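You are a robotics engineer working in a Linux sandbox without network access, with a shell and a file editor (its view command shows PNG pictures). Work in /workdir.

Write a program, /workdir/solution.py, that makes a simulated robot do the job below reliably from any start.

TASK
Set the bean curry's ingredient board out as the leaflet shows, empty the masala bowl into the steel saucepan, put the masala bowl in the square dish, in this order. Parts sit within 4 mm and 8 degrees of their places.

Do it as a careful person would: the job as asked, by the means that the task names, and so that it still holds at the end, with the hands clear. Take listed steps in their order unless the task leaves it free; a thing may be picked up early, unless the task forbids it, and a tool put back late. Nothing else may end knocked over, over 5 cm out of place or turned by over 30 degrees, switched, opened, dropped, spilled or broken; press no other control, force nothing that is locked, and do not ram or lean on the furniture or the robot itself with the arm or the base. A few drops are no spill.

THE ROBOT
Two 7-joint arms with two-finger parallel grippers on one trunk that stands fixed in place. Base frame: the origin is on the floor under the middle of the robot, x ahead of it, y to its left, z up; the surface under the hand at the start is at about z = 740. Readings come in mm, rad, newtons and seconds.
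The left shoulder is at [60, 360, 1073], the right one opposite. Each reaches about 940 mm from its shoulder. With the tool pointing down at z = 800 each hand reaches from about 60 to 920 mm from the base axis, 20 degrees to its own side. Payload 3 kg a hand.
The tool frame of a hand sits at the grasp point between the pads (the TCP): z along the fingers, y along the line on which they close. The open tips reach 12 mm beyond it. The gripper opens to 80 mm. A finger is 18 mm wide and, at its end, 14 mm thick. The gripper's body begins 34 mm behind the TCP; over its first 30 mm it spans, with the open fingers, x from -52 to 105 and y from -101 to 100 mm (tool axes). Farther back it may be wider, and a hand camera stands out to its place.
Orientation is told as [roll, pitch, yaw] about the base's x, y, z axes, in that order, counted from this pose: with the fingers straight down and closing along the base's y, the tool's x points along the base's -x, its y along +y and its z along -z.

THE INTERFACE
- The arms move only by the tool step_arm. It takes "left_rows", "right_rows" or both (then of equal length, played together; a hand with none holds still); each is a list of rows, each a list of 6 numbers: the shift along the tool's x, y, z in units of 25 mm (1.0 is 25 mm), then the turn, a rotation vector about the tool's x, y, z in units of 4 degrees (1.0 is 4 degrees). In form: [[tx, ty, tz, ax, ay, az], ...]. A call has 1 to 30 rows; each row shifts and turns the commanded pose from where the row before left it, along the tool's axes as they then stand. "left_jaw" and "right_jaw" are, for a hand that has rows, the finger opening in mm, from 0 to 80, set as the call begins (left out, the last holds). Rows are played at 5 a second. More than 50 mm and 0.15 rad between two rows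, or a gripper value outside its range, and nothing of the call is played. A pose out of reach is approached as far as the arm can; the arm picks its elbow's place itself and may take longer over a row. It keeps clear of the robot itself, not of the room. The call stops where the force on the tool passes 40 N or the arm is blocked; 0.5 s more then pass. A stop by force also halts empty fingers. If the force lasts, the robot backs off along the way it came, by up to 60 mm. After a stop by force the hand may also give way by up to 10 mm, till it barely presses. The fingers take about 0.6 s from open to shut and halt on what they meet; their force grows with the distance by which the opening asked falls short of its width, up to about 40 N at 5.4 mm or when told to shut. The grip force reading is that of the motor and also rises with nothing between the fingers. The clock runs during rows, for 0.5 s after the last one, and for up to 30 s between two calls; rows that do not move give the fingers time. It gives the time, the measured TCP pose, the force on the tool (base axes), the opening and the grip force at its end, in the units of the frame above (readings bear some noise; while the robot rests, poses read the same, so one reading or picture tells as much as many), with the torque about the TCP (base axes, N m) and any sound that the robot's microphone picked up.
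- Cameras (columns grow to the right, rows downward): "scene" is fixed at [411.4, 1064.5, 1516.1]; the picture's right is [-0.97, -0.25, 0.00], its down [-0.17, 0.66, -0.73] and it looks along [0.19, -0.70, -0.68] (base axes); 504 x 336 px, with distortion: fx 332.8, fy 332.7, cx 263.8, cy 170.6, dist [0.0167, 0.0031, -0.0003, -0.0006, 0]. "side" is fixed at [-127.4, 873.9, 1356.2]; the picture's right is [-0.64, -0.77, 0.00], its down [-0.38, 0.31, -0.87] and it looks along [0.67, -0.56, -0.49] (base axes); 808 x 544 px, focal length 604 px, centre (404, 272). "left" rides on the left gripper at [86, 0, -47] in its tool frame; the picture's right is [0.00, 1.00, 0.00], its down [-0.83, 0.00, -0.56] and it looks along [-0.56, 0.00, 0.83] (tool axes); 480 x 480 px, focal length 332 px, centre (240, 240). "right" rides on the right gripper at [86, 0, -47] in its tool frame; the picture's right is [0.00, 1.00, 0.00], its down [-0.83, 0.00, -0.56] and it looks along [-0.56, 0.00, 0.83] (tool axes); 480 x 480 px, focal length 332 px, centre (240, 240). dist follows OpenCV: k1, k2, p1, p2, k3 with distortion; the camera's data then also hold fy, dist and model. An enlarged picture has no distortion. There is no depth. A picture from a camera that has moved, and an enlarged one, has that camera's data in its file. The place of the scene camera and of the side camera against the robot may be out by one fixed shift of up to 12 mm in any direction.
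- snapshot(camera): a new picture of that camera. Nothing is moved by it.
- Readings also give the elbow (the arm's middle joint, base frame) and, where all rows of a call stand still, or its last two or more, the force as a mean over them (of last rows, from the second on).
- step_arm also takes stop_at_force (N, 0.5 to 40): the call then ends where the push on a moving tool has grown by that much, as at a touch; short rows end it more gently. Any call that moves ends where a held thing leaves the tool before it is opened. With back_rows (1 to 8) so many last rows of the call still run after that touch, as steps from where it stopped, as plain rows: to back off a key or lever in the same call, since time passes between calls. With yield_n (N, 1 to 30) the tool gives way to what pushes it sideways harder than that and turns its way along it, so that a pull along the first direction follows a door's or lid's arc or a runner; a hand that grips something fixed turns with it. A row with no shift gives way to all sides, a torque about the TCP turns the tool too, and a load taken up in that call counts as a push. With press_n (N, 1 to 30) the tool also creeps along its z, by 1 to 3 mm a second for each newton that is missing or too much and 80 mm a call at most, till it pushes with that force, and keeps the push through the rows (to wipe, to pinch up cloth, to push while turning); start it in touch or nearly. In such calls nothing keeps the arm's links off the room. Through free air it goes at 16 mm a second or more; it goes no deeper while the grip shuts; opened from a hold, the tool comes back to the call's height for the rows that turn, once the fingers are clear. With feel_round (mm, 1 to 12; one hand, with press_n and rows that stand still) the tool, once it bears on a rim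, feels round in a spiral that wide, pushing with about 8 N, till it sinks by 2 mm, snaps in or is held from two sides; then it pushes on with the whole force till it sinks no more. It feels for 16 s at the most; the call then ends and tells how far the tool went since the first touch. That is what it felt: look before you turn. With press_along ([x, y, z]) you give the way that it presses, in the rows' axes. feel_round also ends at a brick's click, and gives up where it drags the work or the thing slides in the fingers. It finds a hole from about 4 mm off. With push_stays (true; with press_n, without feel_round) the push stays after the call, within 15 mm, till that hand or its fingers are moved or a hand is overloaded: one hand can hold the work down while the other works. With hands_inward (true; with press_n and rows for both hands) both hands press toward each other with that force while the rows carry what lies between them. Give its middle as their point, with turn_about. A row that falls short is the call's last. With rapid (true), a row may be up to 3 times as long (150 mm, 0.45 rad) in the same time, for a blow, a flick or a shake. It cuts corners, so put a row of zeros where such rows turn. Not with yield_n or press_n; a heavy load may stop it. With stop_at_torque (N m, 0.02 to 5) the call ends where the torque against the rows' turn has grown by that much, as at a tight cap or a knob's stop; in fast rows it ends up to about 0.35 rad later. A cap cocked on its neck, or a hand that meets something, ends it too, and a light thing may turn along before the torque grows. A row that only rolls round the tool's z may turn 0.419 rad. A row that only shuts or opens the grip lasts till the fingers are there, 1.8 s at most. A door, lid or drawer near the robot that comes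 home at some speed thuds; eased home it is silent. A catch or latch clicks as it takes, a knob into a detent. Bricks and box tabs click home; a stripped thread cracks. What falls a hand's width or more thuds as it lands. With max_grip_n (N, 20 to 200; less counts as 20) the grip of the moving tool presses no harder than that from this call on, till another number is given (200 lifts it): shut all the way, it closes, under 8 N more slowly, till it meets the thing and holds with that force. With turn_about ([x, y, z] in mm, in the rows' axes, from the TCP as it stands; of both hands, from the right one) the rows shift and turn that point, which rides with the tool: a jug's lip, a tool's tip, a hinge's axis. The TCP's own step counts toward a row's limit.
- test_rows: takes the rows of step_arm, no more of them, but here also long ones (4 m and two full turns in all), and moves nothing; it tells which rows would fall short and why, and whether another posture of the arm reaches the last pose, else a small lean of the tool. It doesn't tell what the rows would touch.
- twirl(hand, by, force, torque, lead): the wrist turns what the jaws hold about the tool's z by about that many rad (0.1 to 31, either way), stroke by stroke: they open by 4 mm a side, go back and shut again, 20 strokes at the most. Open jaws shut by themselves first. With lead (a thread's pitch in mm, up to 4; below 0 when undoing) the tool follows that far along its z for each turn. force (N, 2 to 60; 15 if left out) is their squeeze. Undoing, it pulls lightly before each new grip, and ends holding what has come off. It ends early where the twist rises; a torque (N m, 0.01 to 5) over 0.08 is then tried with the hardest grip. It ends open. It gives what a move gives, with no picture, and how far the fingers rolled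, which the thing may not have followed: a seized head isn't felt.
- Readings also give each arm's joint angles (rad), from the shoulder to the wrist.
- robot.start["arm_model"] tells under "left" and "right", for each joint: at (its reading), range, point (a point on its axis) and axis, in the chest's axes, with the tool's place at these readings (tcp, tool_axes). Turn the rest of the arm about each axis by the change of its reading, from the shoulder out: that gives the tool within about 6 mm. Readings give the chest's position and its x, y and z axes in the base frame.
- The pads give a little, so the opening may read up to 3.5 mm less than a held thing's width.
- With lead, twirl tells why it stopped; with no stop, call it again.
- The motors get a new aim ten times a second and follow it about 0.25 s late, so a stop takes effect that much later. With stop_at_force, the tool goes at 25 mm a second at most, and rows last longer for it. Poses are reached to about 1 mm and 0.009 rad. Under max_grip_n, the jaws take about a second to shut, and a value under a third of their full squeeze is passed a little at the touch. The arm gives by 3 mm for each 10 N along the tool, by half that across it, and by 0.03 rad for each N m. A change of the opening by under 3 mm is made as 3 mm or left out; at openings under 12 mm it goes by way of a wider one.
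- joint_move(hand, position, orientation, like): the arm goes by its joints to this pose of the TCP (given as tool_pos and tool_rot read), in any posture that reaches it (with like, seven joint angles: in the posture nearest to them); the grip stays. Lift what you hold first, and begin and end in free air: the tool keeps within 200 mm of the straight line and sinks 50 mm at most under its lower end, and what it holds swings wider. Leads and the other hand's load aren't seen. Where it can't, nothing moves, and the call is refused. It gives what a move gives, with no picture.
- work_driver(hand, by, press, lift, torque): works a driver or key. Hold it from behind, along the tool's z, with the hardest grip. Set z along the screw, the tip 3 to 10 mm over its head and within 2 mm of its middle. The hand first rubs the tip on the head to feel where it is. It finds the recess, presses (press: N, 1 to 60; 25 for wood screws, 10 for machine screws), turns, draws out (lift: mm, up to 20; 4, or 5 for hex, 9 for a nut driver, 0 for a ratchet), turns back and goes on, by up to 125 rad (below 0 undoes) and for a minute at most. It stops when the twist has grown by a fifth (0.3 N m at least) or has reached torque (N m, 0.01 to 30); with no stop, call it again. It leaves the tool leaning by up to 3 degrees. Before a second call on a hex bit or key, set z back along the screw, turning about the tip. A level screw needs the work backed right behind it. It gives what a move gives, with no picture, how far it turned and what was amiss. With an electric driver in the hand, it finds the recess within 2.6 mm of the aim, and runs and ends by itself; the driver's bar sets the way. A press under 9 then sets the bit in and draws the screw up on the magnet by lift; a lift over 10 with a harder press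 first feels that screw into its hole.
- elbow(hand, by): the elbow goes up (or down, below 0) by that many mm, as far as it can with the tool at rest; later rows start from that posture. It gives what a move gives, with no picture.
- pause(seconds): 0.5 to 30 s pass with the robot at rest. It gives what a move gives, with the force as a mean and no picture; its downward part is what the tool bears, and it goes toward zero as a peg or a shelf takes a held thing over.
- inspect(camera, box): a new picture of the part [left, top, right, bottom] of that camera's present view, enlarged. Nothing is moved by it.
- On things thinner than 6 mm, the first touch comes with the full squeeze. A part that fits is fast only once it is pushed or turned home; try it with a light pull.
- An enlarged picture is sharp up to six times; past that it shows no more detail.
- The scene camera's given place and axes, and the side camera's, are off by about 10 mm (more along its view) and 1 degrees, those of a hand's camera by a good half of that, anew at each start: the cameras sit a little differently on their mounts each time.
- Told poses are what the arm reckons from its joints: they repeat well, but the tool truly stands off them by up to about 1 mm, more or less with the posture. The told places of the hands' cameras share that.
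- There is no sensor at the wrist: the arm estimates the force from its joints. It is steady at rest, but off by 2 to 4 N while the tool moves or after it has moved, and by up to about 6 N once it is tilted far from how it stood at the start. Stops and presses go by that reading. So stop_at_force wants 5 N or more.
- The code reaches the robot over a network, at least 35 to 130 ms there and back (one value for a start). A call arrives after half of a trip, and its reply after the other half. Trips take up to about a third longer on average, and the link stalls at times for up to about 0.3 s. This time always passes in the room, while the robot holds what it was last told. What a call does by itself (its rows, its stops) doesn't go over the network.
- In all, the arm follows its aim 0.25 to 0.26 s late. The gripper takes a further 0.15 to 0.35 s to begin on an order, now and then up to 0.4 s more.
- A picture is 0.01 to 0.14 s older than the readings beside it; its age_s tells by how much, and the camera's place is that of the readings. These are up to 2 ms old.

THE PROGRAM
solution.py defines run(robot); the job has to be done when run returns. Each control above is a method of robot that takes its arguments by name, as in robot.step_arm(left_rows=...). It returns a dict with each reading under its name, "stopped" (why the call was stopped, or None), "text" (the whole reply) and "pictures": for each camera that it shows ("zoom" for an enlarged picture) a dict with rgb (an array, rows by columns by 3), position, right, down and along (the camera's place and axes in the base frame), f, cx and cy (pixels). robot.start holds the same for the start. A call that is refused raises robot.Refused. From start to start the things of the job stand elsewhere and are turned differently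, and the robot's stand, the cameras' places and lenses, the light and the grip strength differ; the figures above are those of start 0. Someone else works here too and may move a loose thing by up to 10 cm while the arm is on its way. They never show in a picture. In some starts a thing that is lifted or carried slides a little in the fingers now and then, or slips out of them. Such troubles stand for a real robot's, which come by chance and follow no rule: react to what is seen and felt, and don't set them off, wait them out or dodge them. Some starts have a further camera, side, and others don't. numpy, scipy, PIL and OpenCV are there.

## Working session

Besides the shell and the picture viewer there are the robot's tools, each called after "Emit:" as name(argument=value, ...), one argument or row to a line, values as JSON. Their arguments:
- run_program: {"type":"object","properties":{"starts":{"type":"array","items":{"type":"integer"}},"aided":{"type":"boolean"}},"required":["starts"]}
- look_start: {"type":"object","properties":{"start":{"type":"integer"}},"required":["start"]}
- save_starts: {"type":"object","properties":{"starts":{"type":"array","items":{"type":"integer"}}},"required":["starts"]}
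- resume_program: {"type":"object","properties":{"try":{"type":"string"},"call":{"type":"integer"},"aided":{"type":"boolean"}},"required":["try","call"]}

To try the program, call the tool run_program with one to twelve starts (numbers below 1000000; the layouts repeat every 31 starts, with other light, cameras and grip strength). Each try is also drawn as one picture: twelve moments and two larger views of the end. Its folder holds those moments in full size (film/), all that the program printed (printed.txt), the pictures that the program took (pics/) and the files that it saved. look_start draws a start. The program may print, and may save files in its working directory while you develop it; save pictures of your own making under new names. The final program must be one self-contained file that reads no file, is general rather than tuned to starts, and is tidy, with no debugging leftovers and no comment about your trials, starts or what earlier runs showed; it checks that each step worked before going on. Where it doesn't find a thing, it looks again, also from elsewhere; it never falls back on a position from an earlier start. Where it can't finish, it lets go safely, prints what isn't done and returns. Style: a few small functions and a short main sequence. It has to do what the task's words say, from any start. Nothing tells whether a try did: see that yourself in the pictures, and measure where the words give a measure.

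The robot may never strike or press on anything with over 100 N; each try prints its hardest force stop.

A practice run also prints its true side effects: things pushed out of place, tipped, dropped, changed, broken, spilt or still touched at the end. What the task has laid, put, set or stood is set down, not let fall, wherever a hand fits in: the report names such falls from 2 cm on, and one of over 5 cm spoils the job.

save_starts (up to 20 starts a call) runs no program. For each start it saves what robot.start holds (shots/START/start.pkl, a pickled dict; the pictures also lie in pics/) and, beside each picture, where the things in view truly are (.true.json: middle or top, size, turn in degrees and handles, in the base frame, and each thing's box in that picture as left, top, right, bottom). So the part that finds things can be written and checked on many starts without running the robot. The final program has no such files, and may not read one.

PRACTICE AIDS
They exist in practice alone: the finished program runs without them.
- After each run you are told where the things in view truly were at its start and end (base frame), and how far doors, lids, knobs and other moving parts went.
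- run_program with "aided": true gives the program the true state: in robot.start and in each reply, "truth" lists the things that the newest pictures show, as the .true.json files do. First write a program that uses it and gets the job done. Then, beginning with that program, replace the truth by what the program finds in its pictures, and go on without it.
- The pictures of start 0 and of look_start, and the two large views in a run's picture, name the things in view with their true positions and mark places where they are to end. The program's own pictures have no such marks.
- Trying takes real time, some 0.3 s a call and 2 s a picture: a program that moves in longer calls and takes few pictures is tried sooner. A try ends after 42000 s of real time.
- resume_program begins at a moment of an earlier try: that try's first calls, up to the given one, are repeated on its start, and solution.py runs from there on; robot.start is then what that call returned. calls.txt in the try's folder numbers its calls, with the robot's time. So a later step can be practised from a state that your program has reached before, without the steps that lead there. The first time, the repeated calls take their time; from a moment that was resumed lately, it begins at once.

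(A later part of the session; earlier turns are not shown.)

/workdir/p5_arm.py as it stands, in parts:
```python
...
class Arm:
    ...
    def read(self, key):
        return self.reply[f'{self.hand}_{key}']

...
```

```bash
cd /workdir && cmp solution.py sol_v42.txt && echo same && cat chk.py && ls runs | tail -14 && ls runs/051_start225 runs/051_start225/film
```

```text
same
import numpy as np
D={
200:[(630,120,-91),(543,119,758,-91),(716,247,808),(714,166,806),(712,88,787),(712,-12,789,-93),(628,248,776),(626,162,776),(626,77,776),(623,-9,766),(506,-274,761),(505,-273)],
201:[(636,60,-90),(550,59,758,-90),(720,190,808),(719,107,806),(721,30,787),(721,-71,789,-89),(631,189,776),(631,104,776),(632,17,776),(632,-69,766),(559,-352,761),(555,-351)],
202:[(646,66,-89),(559,64,758,-89),(726,197,808),(729,115,806),(731,37,787),(733,-61,789,-88),(638,195,776),(640,109,776),(643,23,776),(645,-63,766),(539,-358,761),(539,-359)],
203:[(541,5,-92),(455,8,758,-92),(630,131,808),(626,49,806),(624,-29,787),(621,-127,789,-92),(542,134,776),(539,49,776),(535,-38,776),(533,-123,766),(515,-385,761),(514,-386)],
204:[(516,116,-92),(430,119,758,-92),(604,244,808),(601,161,806),(600,83,787),(598,-16,789,-91),(516,246,776),(513,159,776),(512,74,776),(509,-13,766),(417,-277,761),(418,-277)],
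205:[(565,-61,-87),(480,-64,758,-87),(643,72,808),(648,-10,806),(652,-87,787),(656,-187,789,-87),(556,69,776),(560,-18,776),(564,-104,776),(568,-190,766),(414,-436,761),(414,-435)],
206:[(543,25,-85),(456,18,758,-85),(615,161,808),(622,79,806),(629,1,787),(638,-99,789,-84),(528,153,776),(535,67,776),(542,-19,776),(549,-105,766),(528,-418,761),(528,-421)],
207:[(586,-40,-90),(499,-41,758,-90),(670,89,808),(670,7,806),(670,-72,787),(671,-171,789,-89),(581,88,776),(581,2,776),(582,-83,776),(581,-169,766),(487,-420,761),(486,-421)],
208:[(559,-58,-86),(472,-65,758,-87),(634,76,808),(639,-4,806),(646,-84,787),(652,-181,789,-86),(546,71,776),(552,-16,776),(557,-102,776),(563,-188,766),(475,-467,761),(474,-468)],
209:[(594,50,-83),(508,39,758,-83),(662,188,808),(672,107,806),(680,29,787),(694,-70,789,-84),(575,176,776),(584,93,776),(594,6,776),(605,-79,766),(495,-377,761),(494,-378)],
210:[(602,101,-92),(516,102,758,-92),(689,227,808),(687,146,806),(686,66,787),(681,-33,789,-91),(602,229,776),(600,143,776),(596,57,776),(594,-27,766),(519,-306,761),(519,-309)],
211:[(586,10,-90),(501,10,758,-90),(669,141,808),(670,57,806),(670,-21,787),(670,-120,789,-91),(582,139,776),(583,53,776),(583,-33,776),(583,-119,766),(470,-343,761),(472,-345)]}
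P=[('spoon',0,-86,758),('oil',-129,84,808),('pepper',-47,84,806),('salt',31,84,787),('jug',130,84,789),('chick',-129,-4,776),('butter',-43,-4,776),('baked',43,-4,776),('chilli',129,-4,766)]
for s,v in D.items():
    bx,by,a=v[0]; c,n=np.cos(np.radians(a)),np.sin(np.radians(a))
    e={p[0]:np.hypot(q[0]-bx-c*p[1]+n*p[2],q[1]-by-n*p[1]-c*p[2]) for p,q in zip(P,v[1:10])}
    w=max(e,key=e.get)
    print(s,f'worst {w} {e[w]:.1f} mm; heights ok {all(p[3]==q[2] for p,q in zip(P,v[1:10]))}; spoon {v[1][3]-a} deg, jug {v[5][3]-a} deg; bowl off dish {np.hypot(v[10][0]-v[11][0],v[10][1]-v[11][1]):.1f} z {v[10][2]}')
050_start217
050_start219
051_start224
051_start225
051_start226
051_start227
051_start228
051_start229
051_start230
051_start231
051_start232
051_start233
051_start234
051_start235
runs/051_start225:
calls.txt
film
film.png
pics
printed.txt
solution.py

runs/051_start225/film:
00_0s.png
01_23s.png
02_61s.png
03_87s.png
04_120s.png
05_158s.png
06_234s.png
07_295s.png
08_366s.png
09_459s.png
10_631s.png
11_709s.png
```

```bash
cd /workdir && cat runs/051_start225/printed.txt; grep -n -i "force\|stop" runs/051_start225/calls.txt | cut -c1-260 | head -60
```

```text
Trouble: no longer see the salt at the same place
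Done.
```

```bash
cd /workdir && python3 - <<'E'
import re
s=open('chk.py').read()
new='''D={
224:[(544,-11,-92),(459,-7,758,-92),(633,115,808),(630,33,806),(627,-44,787),(622,-143,789,-91),(545,118,776),(543,32,776),(539,-54,776),(536,-140,766),(466,-458,761),(466,-459)],
225:[(676,-61,-88),(591,-63,758,-88),(757,71,808),(757,-12,806),(761,-89,787),(763,-189,789,-90),(668,68,776),(672,-18,776),(673,-104,776),(676,-190,766),(565,-465,761),(565,-466)],
226:[(625,117,-89),(540,115,758,-89),(707,249,808),(708,165,806),(710,88,787),(713,-11,789,-88),(619,246,776),(621,159,776),(622,74,776),(624,-12,766),(522,-260,761),(520,-258)],
227:[(651,149,-89),(564,145,758,-88),(732,279,808),(735,198,806),(735,121,787),(737,21,789,-91),(644,277,776),(646,192,776),(648,106,776),(649,20,766),(530,-237,761),(528,-237)],
228:[(599,18,-92),(512,21,758,-93),(688,145,808),(685,61,806),(681,-16,787),(676,-114,789,-93),(599,148,776),(597,62,776),(592,-24,776),(589,-110,766),(523,-366,761),(523,-368)],
229:[(639,10,-95),(553,19,758,-95),(733,133,808),(726,49,806),(721,-28,787),(712,-127,789,-94),(645,140,776),(639,53,776),(632,-32,776),(623,-118,766),(571,-418,761),(570,-417)],
230:[(516,111,-95),(430,118,758,-95),(611,232,808),(604,151,806),(597,73,787),(587,-26,789,-96),(524,240,776),(515,155,776),(509,69,776),(500,-17,766),(444,-255,761),(443,-254)],
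231:[(630,120,-91),(543,121,758,-91),(717,249,808),(714,166,806),(713,88,787),(713,-12,789,-92),(628,250,776),(627,164,776),(625,77,776),(624,-8,766),(506,-274,761),(505,-273)],
232:[(636,60,-90),(550,59,758,-90),(721,189,808),(720,106,806),(720,30,787),(721,-70,789,-90),(632,189,776),(633,103,776),(632,17,776),(632,-69,766),(556,-349,761),(555,-350)],
233:[(646,66,-89),(560,64,758,-89),(728,197,808),(729,115,806),(732,37,787),(734,-61,789,-88),(639,195,776),(641,110,776),(644,23,776),(645,-63,766),(539,-359,761),(539,-359)],
234:[(541,5,-92),(455,7,758,-92),(629,132,808),(628,49,806),(624,-29,787),(621,-126,789,-92),(542,134,776),(539,48,776),(536,-38,776),(533,-124,766),(514,-385,761),(514,-386)],
235:[(516,116,-92),(429,119,758,-92),(604,242,808),(601,161,806),(598,83,787),(596,-16,789,-91),(516,246,776),(513,160,776),(511,74,776),(508,-12,766),(419,-277,761),(418,-276)]}
'''
i=s.index('D={'); j=s.index('P=[')
open('chk.py','w').write(s[:i]+new+s[j:])
E
python3 chk.py; for s in $(seq 224 235); do echo "== $s: $(tr '\n' '|' < runs/051_start$s/printed.txt)"; done; head -5 runs/051_start225/calls.txt | cut -c1-300; wc -l runs/051_start225/calls.txt; awk '{ $1=""; $2=""; $3=""; print }' runs/051_start225/calls.txt | cut -c1-200 | sed 's/[0-9.-]\+/N/g' | sort | uniq -c | sort -rn | head -30
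```

```text
224 worst jug 1.6 mm; heights ok True; spoon 0 deg, jug 1 deg; bowl off dish 1.0 z 761
225 worst jug 1.8 mm; heights ok True; spoon 0 deg, jug -2 deg; bowl off dish 1.0 z 761
226 worst jug 1.8 mm; heights ok True; spoon 0 deg, jug 1 deg; bowl off dish 2.8 z 761
227 worst spoon 2.7 mm; heights ok True; spoon 1 deg, jug -2 deg; bowl off dish 2.0 z 761
228 worst jug 2.6 mm; heights ok True; spoon -1 deg, jug -1 deg; bowl off dish 2.0 z 761
229 worst oil 2.0 mm; heights ok True; spoon 0 deg, jug 1 deg; bowl off dish 1.4 z 761
230 worst jug 1.4 mm; heights ok True; spoon 0 deg, jug -1 deg; bowl off dish 1.4 z 761
231 worst oil 1.7 mm; heights ok True; spoon 0 deg, jug -1 deg; bowl off dish 1.4 z 761
232 worst oil 1.0 mm; heights ok True; spoon 0 deg, jug 0 deg; bowl off dish 1.4 z 761
233 worst jug 2.3 mm; heights ok True; spoon 0 deg, jug 1 deg; bowl off dish 0.0 z 761
234 worst jug 1.9 mm; heights ok True; spoon 0 deg, jug 0 deg; bowl off dish 1.0 z 761
235 worst salt 1.3 mm; heights ok True; spoon 0 deg, jug 1 deg; bowl off dish 1.4 z 761
== 224: Done.|
== 225: Trouble: no longer see the salt at the same place|Done.|
== 226: Trouble: no longer see the butter beans at the same place|Done.|
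== 227: Done.|
== 228: Trouble: the hand did not get down round the pepper|Done.|
== 229: Done.|
== 230: Trouble: the left arm did not get there (stopped in row 4 (left hand): the held thing left the tool; the commanded pose is now the measured one)|Done.|
== 231: Trouble: no longer see the jug at the same place|Done.|
== 232: Done.|
== 233: Trouble: the board is no longer where it was|Done.|
== 234: Trouble: no longer see the jug at the same place|Done.|
== 235: Done.|
1 0.1 s test_rows
2 4.2 s step_arm
3 4.3 s test_rows
4 6.7 s step_arm
5 7.7 s pause
448 runs/051_start225/calls.txt
    197    step_arm
     88    test_rows
     79    snapshot
     79    pause
      3    inspect
      2    joint_move
```

View /workdir/runs/051_start225/film.png

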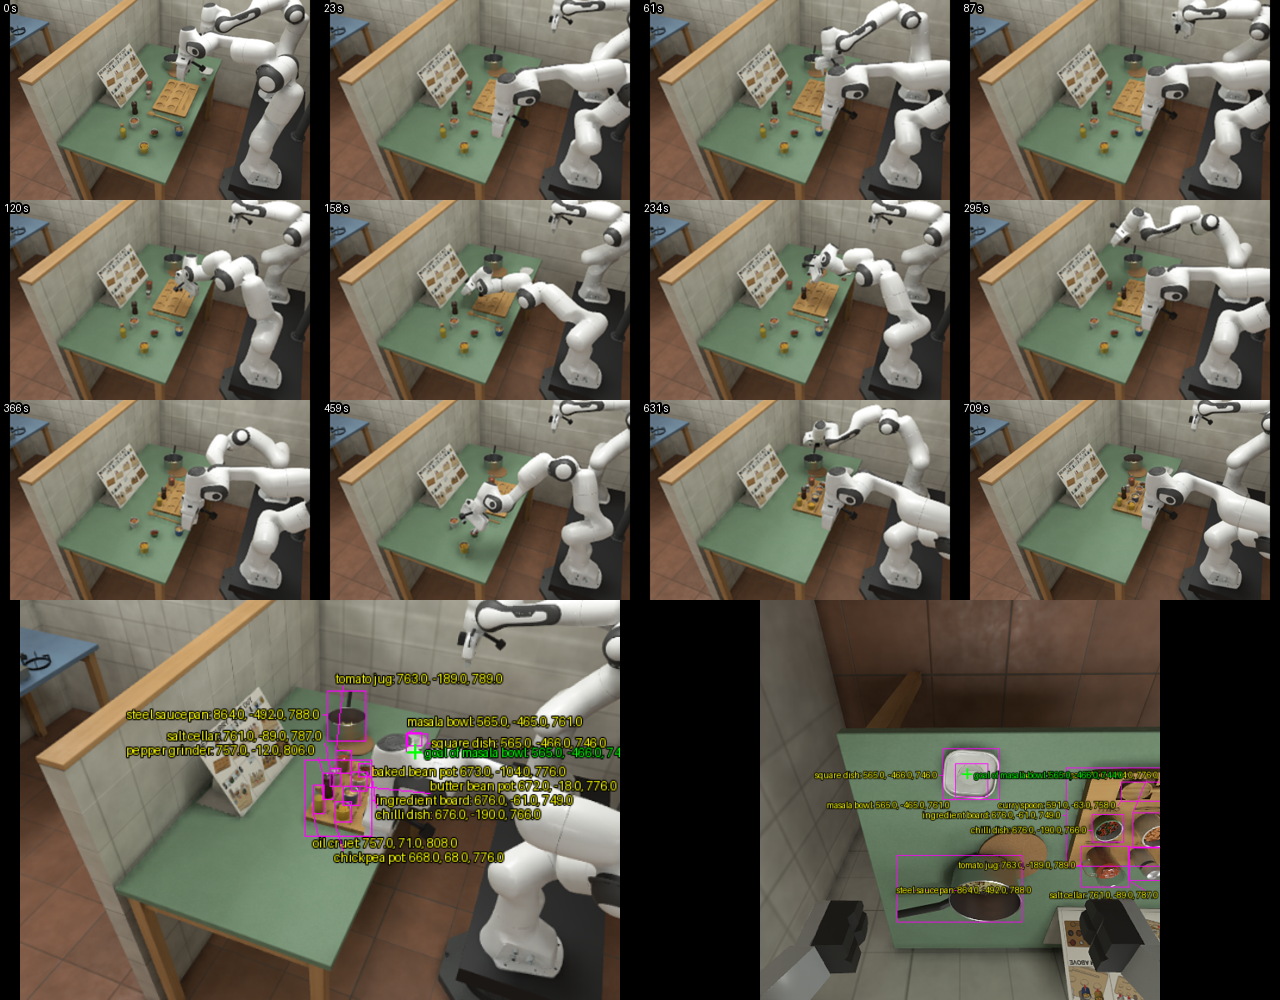

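```bash
cd /workdir && cat dev.py | head -40; ls runs/051_start225/pics | tail -12; ls runs/051_start225/pics | wc -l; cat runs/051_start225/pics/$(ls runs/051_start225/pics | grep json | tail -1); grep -n "def main\|^def run" -A45 solution.py | tail -120
```

```text
from util import *
for _f in ('p1_head','p2_models','p3_vision','p4_plan','p5_arm','p6_task'): exec(open(f'/workdir/{_f}.py').read())
np.set_printoptions(suppress=True,precision=2,linewidth=170)
OLD={'butter beans':'butter','baked beans':'baked'}
def view(e): return View(e['pic'],e['open'],e['fix'])
def true(e,n):
    p=e['W'].get(OLD.get(n,n))
    if p is None: return None
    p=np.r_[p,0]
    if n=='jug': p=shifted(p,-2.2)
    if e['tag'].split()[0] not in('lift','hover'): p[2]=740 if p[2]<745 else 751
    return p
def entries(n,*tags):
    for e in data(OLD.get(n,n),*tags):
        p=true(e,n); t=e['tag'].split()[0]
        if p is None or (e['tilt'][OLD.get(n,n)] or 0)>(10 if n=='pan' else 4): continue
        if t in('at','shut','lift','hover') and np.linalg.norm(np.array(e['r'][e['cam']+'_tool_pos'])-p[:3])>125: continue
        if t in('shut','lift','hover') and e['r'][e['cam']+'_grip_force']<5: continue
        if t in ('look','pre','after') and not (abs(proj(e['pic'],p[:3])-240)<170).all(): continue
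        yield e
import glob
def log(start):
    d=sorted(glob.glob(f'/workdir/runs/*_start{start}'))[-1] if isinstance(start,int) else f'/workdir/runs/{start}'
    L=pickle.load(open(d+'/log.pkl','rb'))
    for e in L: e['pic']['rgb']=cv2.imdecode(e['pic']['rgb'],1)
    return L
START0=pickle.load(open('/workdir/shots/0/start.pkl','rb'))
def ljoints(e):
    a=Arm(type('R',(),dict(start=START0)),e['hand']); a.reply={e['hand']+'_joint angles':e['q']}; return a.joints()
def lview(e,fix=None): return View(e['pic'],e['open'],ljoints(e),np.r_[e['fix'] if fix is None else fix,np.zeros(5)][:11],e['green'])
def draw(e,items=(),k=1,fix=None):
    v=lview(e,fix); im=cv2.resize(e['pic']['rgb'],None,fx=k,fy=k,interpolation=cv2.INTER_CUBIC)
    for n,p,c in items:
        E=EDGES['board'] if n=='board' else outline(n,np.array(p,float),v)
        for u in (v.trace(E,np.array(p,float))[0] if len(E) else ()): cv2.circle(im,tuple(np.int32((u+.5)*k)),1,c,-1)
    return im
def survey_views(L):
    fix={e['hand']:e['fix'] for e in L}
    return [lview(e,fix[e['hand']]) for e in L[:8]]
def cview(run,name,opening=80,green=None):
460_right.json
460_right.png
470_right.json
470_right.png
476_right.json
476_right.png
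481_right.json
481_right.png
489_right.json
489_right.png
493_right.json
493_right.png
172
{"position": [562.8, -466.9, 1008.8], "right": [-0.8685, -0.4956, -0.001], "down": [-0.4956, 0.8685, 0.0081], "along": [-0.0031, 0.0075, -1.0], "f": 332.5, "cx": 240.0, "cy": 240.0, "age_s": 0.028}1549:def run(robot):
1550-    cook = Cook(robot)
1551-    steps = [('look over the table', cook.survey), ('clear the way', cook.clear_the_way)]
1552-    steps += [(f'set out the {name}', cook.set_out, name) for name in PLACES]
1553-    steps += [('empty the masala bowl', cook.empty_bowl), ('put the bowl in the dish', cook.put_bowl_in_dish)]
1554-    while steps and cook.persist(*steps[0][1:]):
1555-        steps.pop(0)
1556-    cook.persist(cook.park)
1557-    print('Not done: ' + ', '.join(step[0] for step in steps) if steps else 'Done.')
```

```bash
cd /workdir && grep -n "stopped" solution.py; grep -n "stop_at_force" solution.py; cat runs/051_start225/calls.txt | awk '{printf "%s:%s:%s ", $1,$2,substr($4,1,4)} NR%10==0{print ""}'
```

```text
997:        return self.reply['stopped']
1010:        """Go through the poses; gives the reason if that was stopped."""
1013:            stopped = self.play(rows[i:i + 30], jaw, **options)
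1015:            self.yaw = poses[i + left.argmin() if stopped else i + len(left) - 1, 3]
1016:            if stopped or left[-1] > 8:
1017:                self.stuck |= not stopped
1018:                return stopped or 'out of reach'
1021:        stopped = self.follow(poses, jaw, **options)
1022:        if stopped:
1023:            raise Trouble(f'the {self.hand} arm did not get there ({stopped})')
1463:        stopped, pose = self.arm.follow(sweep), sweep[-1]
1466:            if stopped:
1469:            stopped = self.arm.follow(shaking(pose))
1295:        self.arm.follow(line(self.arm.pose(), grasp()), stop_at_force=6)
1317:        self.arm.follow(line(self.arm.pose(), raised(target, 0 if self.load == 'spoon' else -5), 3), stop_at_force=5)
1360:                self.arm.follow(line(pose, raised(pose, TABLE - pose[2]), 5), stop_at_force=5)
1374:            taker.move(line(taker.pose(), meeting(taker.hand, hold)), stop_at_force=8)
1408:        if bool(self.arm.follow(line(self.arm.pose(), raised(start, -12 * dragged), 4), stop_at_force=5)) != dragged:
1410:        force = self.arm.bearing() if dragged else dict(stop_at_force=10)
1:0.1:test 2:4.2:step 3:4.3:test 4:6.7:step 5:7.7:paus 6:7.8:snap 7:7.9:test 8:11.6:step 9:12.7:paus 10:12.8:snap 
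11:12.9:test 12:17.2:step 13:18.3:paus 14:18.3:snap 15:18.4:test 16:22.2:step 17:23.2:paus 18:23.3:snap 19:23.4:test 20:25.1:step 
21:25.2:test 22:30.4:step 23:31.4:paus 24:31.5:snap 25:31.6:test 26:35.4:step 27:36.5:paus 28:36.5:snap 29:36.6:test 30:40.6:step 
31:41.6:paus 32:41.7:snap 33:41.8:test 34:45.5:step 35:46.6:paus 36:46.7:snap 37:47.4:test 38:53.4:step 39:54.4:paus 40:54.5:snap 
41:54.6:test 42:60.8:step 43:61.8:paus 44:61.9:snap 45:61.9:test 46:63.9:step 47:65.0:paus 48:65.0:snap 49:65.1:test 50:68.7:step 
51:69.7:paus 52:69.8:snap 53:69.9:test 54:73.5:step 55:74.5:paus 56:74.6:snap 57:74.7:test 58:78.2:step 59:79.3:paus 60:79.3:snap 
61:80.6:test 62:87.2:step 63:89.8:step 64:89.8:test 65:96.4:step 66:97.8:step 67:98.8:paus 68:98.9:snap 69:99.0:test 70:105.5:step 
71:106.6:paus 72:106.7:snap 73:106.8:test 74:108.9:step 75:110.0:paus 76:110.0:snap 77:110.1:test 78:113.3:step 79:114.3:paus 80:114.4:snap 
81:114.5:test 82:118.5:step 83:119.5:paus 84:119.6:snap 85:119.7:test 86:123.2:step 87:124.3:paus 88:124.3:snap 89:130.6:test 90:134.2:step 
91:135.2:paus 92:135.3:snap 93:141.6:test 94:148.2:step 95:149.7:step 96:150.8:paus 97:150.9:snap 98:151.8:step 99:154.5:step 100:156.8:step 
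101:158.1:step 102:158.2:test 103:164.0:step 104:164.9:step 105:167.0:step 106:168.5:step 107:169.9:step 108:170.0:test 109:173.8:step 110:174.8:paus 
111:174.9:snap 112:175.7:test 113:182.2:step 114:183.8:step 115:189.0:join 116:189.1:test 117:195.8:step 118:197.9:step 119:199.1:paus 120:199.2:snap 
121:199.4:test 122:206.0:step 123:207.1:paus 124:207.1:snap 125:208.1:step 126:210.8:step 127:212.9:step 128:214.2:step 129:214.3:test 130:218.2:step 
131:219.2:paus 132:219.3:snap 133:219.4:test 134:220.8:step 135:221.8:paus 136:221.9:snap 137:222.7:step 138:224.6:step 139:226.4:step 140:227.8:step 
141:227.9:test 142:233.8:step 143:234.9:paus 144:234.9:snap 145:235.2:test 146:240.8:step 147:241.8:paus 148:241.9:snap 149:242.1:test 150:248.7:step 
151:249.5:step 152:250.5:paus 153:250.6:snap 154:251.5:step 155:254.3:step 156:255.6:step 157:257.0:step 158:258.1:step 159:258.2:test 160:263.0:step 
161:264.1:paus 162:264.1:snap 163:264.2:test 164:265.6:step 165:266.6:paus 166:266.7:snap 167:267.5:step 168:269.2:step 169:271.4:step 170:273.4:step 
171:274.8:step 172:274.9:test 173:278.4:step 174:279.5:paus 175:279.6:snap 176:279.8:test 177:286.4:step 178:288.5:step 179:288.6:test 180:295.3:step 
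181:297.9:step 182:298.9:paus 183:299.0:snap 184:299.1:insp 185:299.3:test 186:306.3:step 187:308.0:step 188:309.1:paus 189:309.2:snap 190:310.1:step 
191:312.9:step 192:314.6:step 193:315.8:step 194:315.9:test 195:319.4:step 196:320.5:paus 197:320.6:snap 198:320.7:test 199:322.0:step 200:323.1:paus 
201:323.2:snap 202:324.2:step 203:326.2:step 204:328.0:step 205:329.4:step 206:329.5:test 207:333.9:step 208:334.9:paus 209:335.0:snap 210:335.1:insp 
211:335.3:test 212:340.8:step 213:341.9:paus 214:341.9:snap 215:342.2:test 216:346.4:step 217:347.4:paus 218:347.5:snap 219:349.0:step 220:349.1:test 
221:353.3:step 222:354.3:paus 223:354.4:snap 224:354.6:test 225:361.0:step 226:362.1:paus 227:362.1:snap 228:363.0:step 229:365.8:step 230:367.6:step 
231:368.8:step 232:368.8:test 233:373.8:step 234:374.9:paus 235:374.9:snap 236:375.0:test 237:376.4:step 238:377.5:paus 239:377.5:snap 240:378.4:step 
241:380.4:step 242:382.0:step 243:383.4:step 244:383.5:test 245:388.1:step 246:389.1:paus 247:389.2:snap 248:389.4:test 249:394.4:step 250:395.4:paus 
251:395.5:snap 252:395.8:test 253:402.3:step 254:406.1:step 255:411.7:join 256:411.8:test 257:418.5:step 258:420.9:step 259:422.0:paus 260:422.0:snap 
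261:422.9:step 262:425.7:step 263:427.4:step 264:428.6:step 265:428.7:test 266:434.6:step 267:435.8:paus 268:435.9:snap 269:435.9:test 270:437.3:step 
271:438.4:paus 272:438.4:snap 273:439.2:step 274:440.9:step 275:443.1:step 276:445.1:step 277:446.4:step 278:446.5:test 279:452.1:step 280:453.1:paus 
281:453.2:snap 282:453.4:test 283:459.2:step 284:460.3:paus 285:460.3:snap 286:460.6:test 287:466.6:step 288:467.6:paus 289:467.7:snap 290:468.6:step 
291:471.4:step 292:473.7:step 293:474.8:step 294:474.9:test 295:480.1:step 296:481.1:paus 297:481.2:snap 298:481.3:test 299:482.7:step 300:483.7:paus 
301:483.8:snap 302:484.6:step 303:486.6:step 304:488.4:step 305:489.7:step 306:489.8:test 307:493.8:step 308:494.9:paus 309:494.9:snap 310:495.2:test 
311:499.1:step 312:500.2:paus 313:500.3:snap 314:500.5:test 315:504.5:step 316:505.5:paus 317:505.6:snap 318:506.5:step 319:509.2:step 320:511.0:step 
321:512.2:step 322:512.2:test 323:519.0:step 324:520.0:paus 325:520.1:snap 326:520.2:test 327:521.8:step 328:522.8:paus 329:522.9:snap 330:523.7:step 
331:525.4:step 332:527.0:step 333:528.3:step 334:528.4:test 335:534.8:step 336:535.9:paus 337:535.9:snap 338:536.1:test 339:542.1:step 340:543.2:paus 
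341:543.2:snap 342:543.5:test 343:545.6:step 344:546.7:paus 345:546.8:snap 346:547.8:step 347:550.6:step 348:552.3:step 349:553.7:step 350:553.8:test 
351:559.9:step 352:561.0:paus 353:561.0:snap 354:561.1:test 355:562.9:step 356:563.9:paus 357:564.0:snap 358:564.8:step 359:567.0:step 360:568.8:step 
361:570.1:step 362:570.2:test 363:572.2:step 364:573.2:paus 365:573.3:snap 366:573.5:test 367:577.3:step 368:578.4:paus 369:578.4:snap 370:578.8:insp 
371:578.9:test 372:585.5:step 373:586.2:step 374:587.3:paus 375:587.4:snap 376:588.5:step 377:591.2:step 378:593.2:step 379:594.4:step 380:594.5:test 
381:599.2:step 382:600.3:paus 383:600.3:snap 384:600.4:test 385:601.8:step 386:602.9:paus 387:602.9:snap 388:604.3:step 389:605.9:step 390:607.5:step 
391:608.8:step 392:608.9:test 393:612.1:step 394:613.2:paus 395:613.2:snap 396:613.6:test 397:620.2:step 398:623.0:step 399:623.0:test 400:629.4:step 
401:630.5:paus 402:630.5:snap 403:630.8:test 404:635.0:step 405:636.0:paus 406:636.1:snap 407:636.6:test 408:638.9:step 409:640.0:paus 410:640.0:snap 
411:640.5:test 412:644.3:step 413:645.3:paus 414:645.4:snap 415:646.3:step 416:649.1:step 417:651.3:step 418:652.5:step 419:652.8:test 420:656.8:step 
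421:656.9:test 422:659.6:step 423:660.6:paus 424:660.7:snap 425:667.4:step 426:668.5:step 427:673.5:step 428:674.6:paus 429:674.6:snap 430:680.8:step 
431:680.8:test 432:684.6:step 433:685.6:paus 434:685.7:snap 435:688.2:step 436:690.2:step 437:692.0:step 438:693.5:step 439:693.6:test 440:698.1:step 
441:699.1:paus 442:699.2:snap 443:699.4:test 444:700.5:step 445:701.6:paus 446:701.6:snap 447:702.1:test 448:708.6:step 
```

```bash
cd /workdir && python3 - <<'E'
import cv2,glob,numpy as np
rows=[]
for s in range(224,236):
    f=sorted(glob.glob(f'runs/051_start{s}/pics/*.png'))
    ims=[cv2.resize(cv2.imread(x),(320,320),interpolation=cv2.INTER_AREA) for x in (f[-3],f[-1])]
    fm=cv2.imread(f'runs/051_start{s}/film.png')
    im=np.hstack(ims); cv2.putText(im,str(s),(5,20),0,.7,(0,255,255),2)
    rows.append(im)
cv2.imwrite('v/end_a.png',np.vstack([np.hstack(rows[i:i+2]) for i in (0,2,4)]))
cv2.imwrite('v/end_b.png',np.vstack([np.hstack(rows[i:i+2]) for i in (6,8,10)]))
E
cat build.sh; sed -n 985,1030p solution.py; sed -n 1280,1335p solution.py
```

```text
#!/bin/bash
# build.sh [dev] [extra file]
cd /workdir; cat p1_head.py p2_models.py p3_vision.py p4_plan.py p5_arm.py p6_task.py > solution.py
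if [ "$1" = dev ]; then cat p9_dev.py $2 >> solution.py; fi
python3 -m py_compile solution.py && wc -l solution.py
    def pose(self):
        place, turn = self.tool()
        yaw = np.degrees(np.arctan2(-turn[0, 1], turn[1, 1]))
        pose = unwound(self.hand, [*place, yaw, np.degrees(np.arctan2(-turn[2, 0], turn[2, 2]))])
        if self.yaw is not None:
            pose[3] = self.yaw + wrapped(yaw - self.yaw)
        return pose

    def play(self, rows, jaw=None, **options):
        if jaw is not None:
            options[f'{self.hand}_jaw'] = float(np.clip(jaw, 0, 80))
        self.reply = self.robot.step_arm(**{f'{self.hand}_rows': np.asarray(rows).tolist()}, **options)
        return self.reply['stopped']

    def rows(self, poses):
        place, turn = self.tool()
        places, turns = np.vstack([place, poses[:, :3]]), np.concatenate([turn[None], axes(poses)]) * TOOL
        steps = Rotation.from_matrix(np.swapaxes(turns[:-1], 1, 2) @ turns[1:]).as_rotvec(degrees=True)
        return np.c_[np.einsum('nij,ni->nj', turns[:-1], np.diff(places, axis=0)) / 25, steps / 4]

    def reaches(self, poses):
        rows = self.rows(poses[np.unique(np.linspace(0, len(poses) - 1, 30).round().astype(int))])
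        return 'every row is in reach' in self.robot.test_rows(**{f'{self.hand}_rows': rows.tolist()})['text']

    def follow(self, poses, jaw=None, **options):
        """Go through the poses; gives the reason if that was stopped."""
        rows = self.rows(poses)
        for i in range(0, len(rows), 30):
            stopped = self.play(rows[i:i + 30], jaw, **options)
            left = np.linalg.norm((poses - self.pose())[i:i + 30, :3], axis=1)
            self.yaw = poses[i + left.argmin() if stopped else i + len(left) - 1, 3]
            if stopped or left[-1] > 8:
                self.stuck |= not stopped
                return stopped or 'out of reach'

    def move(self, poses, jaw=None, **options):
        stopped = self.follow(poses, jaw, **options)
        if stopped:
            raise Trouble(f'the {self.hand} arm did not get there ({stopped})')

    def rise(self, by):
        pose = self.pose()
        self.follow(line(pose, raised(pose, by), 18))

    def wound_up(self):
        """Whether the arm has got stuck, or the joints that swing its upper part have turned far."""

    def check_grip(self):
        if self.arm.read('grip_force') < 8 or abs(self.arm.read('opening') - self.width) > 5.5:
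            raise Trouble(f'the hand does not hold the {self.load}')

    def pick(self, name, hand, hold):
        def grasp():
            return unwound(hand, holding(grasp_level(name, self.world[name], self.world), hold))

        self.plan = hand, hold
        self.use(hand)
        self.travel(raised(grasp(), 70), approach_opening(name, self.world[name]))
        if name not in self.known() and (name != 'spoon' or self.lies_plain(name)):
            self.confirm(name)                       # bare glass and a stray spoon show only from above
        self.arm.move(line(self.arm.pose(), raised(grasp(), 55)))
        self.arm.follow(line(self.arm.pose(), grasp()), stop_at_force=6)
        fallen = self.world[name][4] > 0
        if np.linalg.norm((self.arm.pose() - grasp())[:3]) > (13 if fallen else 4):
            raise Trouble(f'the hand did not get down round the {name}')
        self.arm.set_jaw(GRIP[name][1] - (14 if fallen else 8))
        self.load, self.origin = name, self.world[name]
        self.width = self.arm.read('opening') if fallen else GRIP[name][1]
        self.hold = hold_of(self.origin, self.arm.pose())
        self.check_grip()
        self.arm.rise(45)
        self.check_grip()

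    def spin(self, goal):
        return best_spin(self.load, goal, self.arm.hand, self.hold, self.arm.pose()[3], self.world)

    def hand_over(self, pose, height=0):
        return unwound(self.arm.hand, raised(holding(grasp_level(self.load, pose, self.world), self.hold), height))

    def lower(self, pose):
        """Lower the load to this pose by touch; gives how much too high it stays."""
        target = self.hand_over(pose)
        self.arm.move(line(self.arm.pose(), raised(target, 14), 10))
        self.arm.follow(line(self.arm.pose(), raised(target, 0 if self.load == 'spoon' else -5), 3), stop_at_force=5)
        self.check_grip()
        return self.arm.pose()[2] - target[2]

    def release(self, pose):
        self.arm.set_jaw(self.arm.read('opening') + 10)
        self.world[self.load], self.load = pose, None
        self.arm.rise(70)

    def set_down(self, pose):
        self.travel(self.hand_over(pose, 25))
        self.lower(pose)
        self.release(pose)

    def seat(self):
        """Put the load into its pocket, easing it in if it lands on the rim."""
        def place():
            return place_of(self.load, self.world['board']) + spin
```

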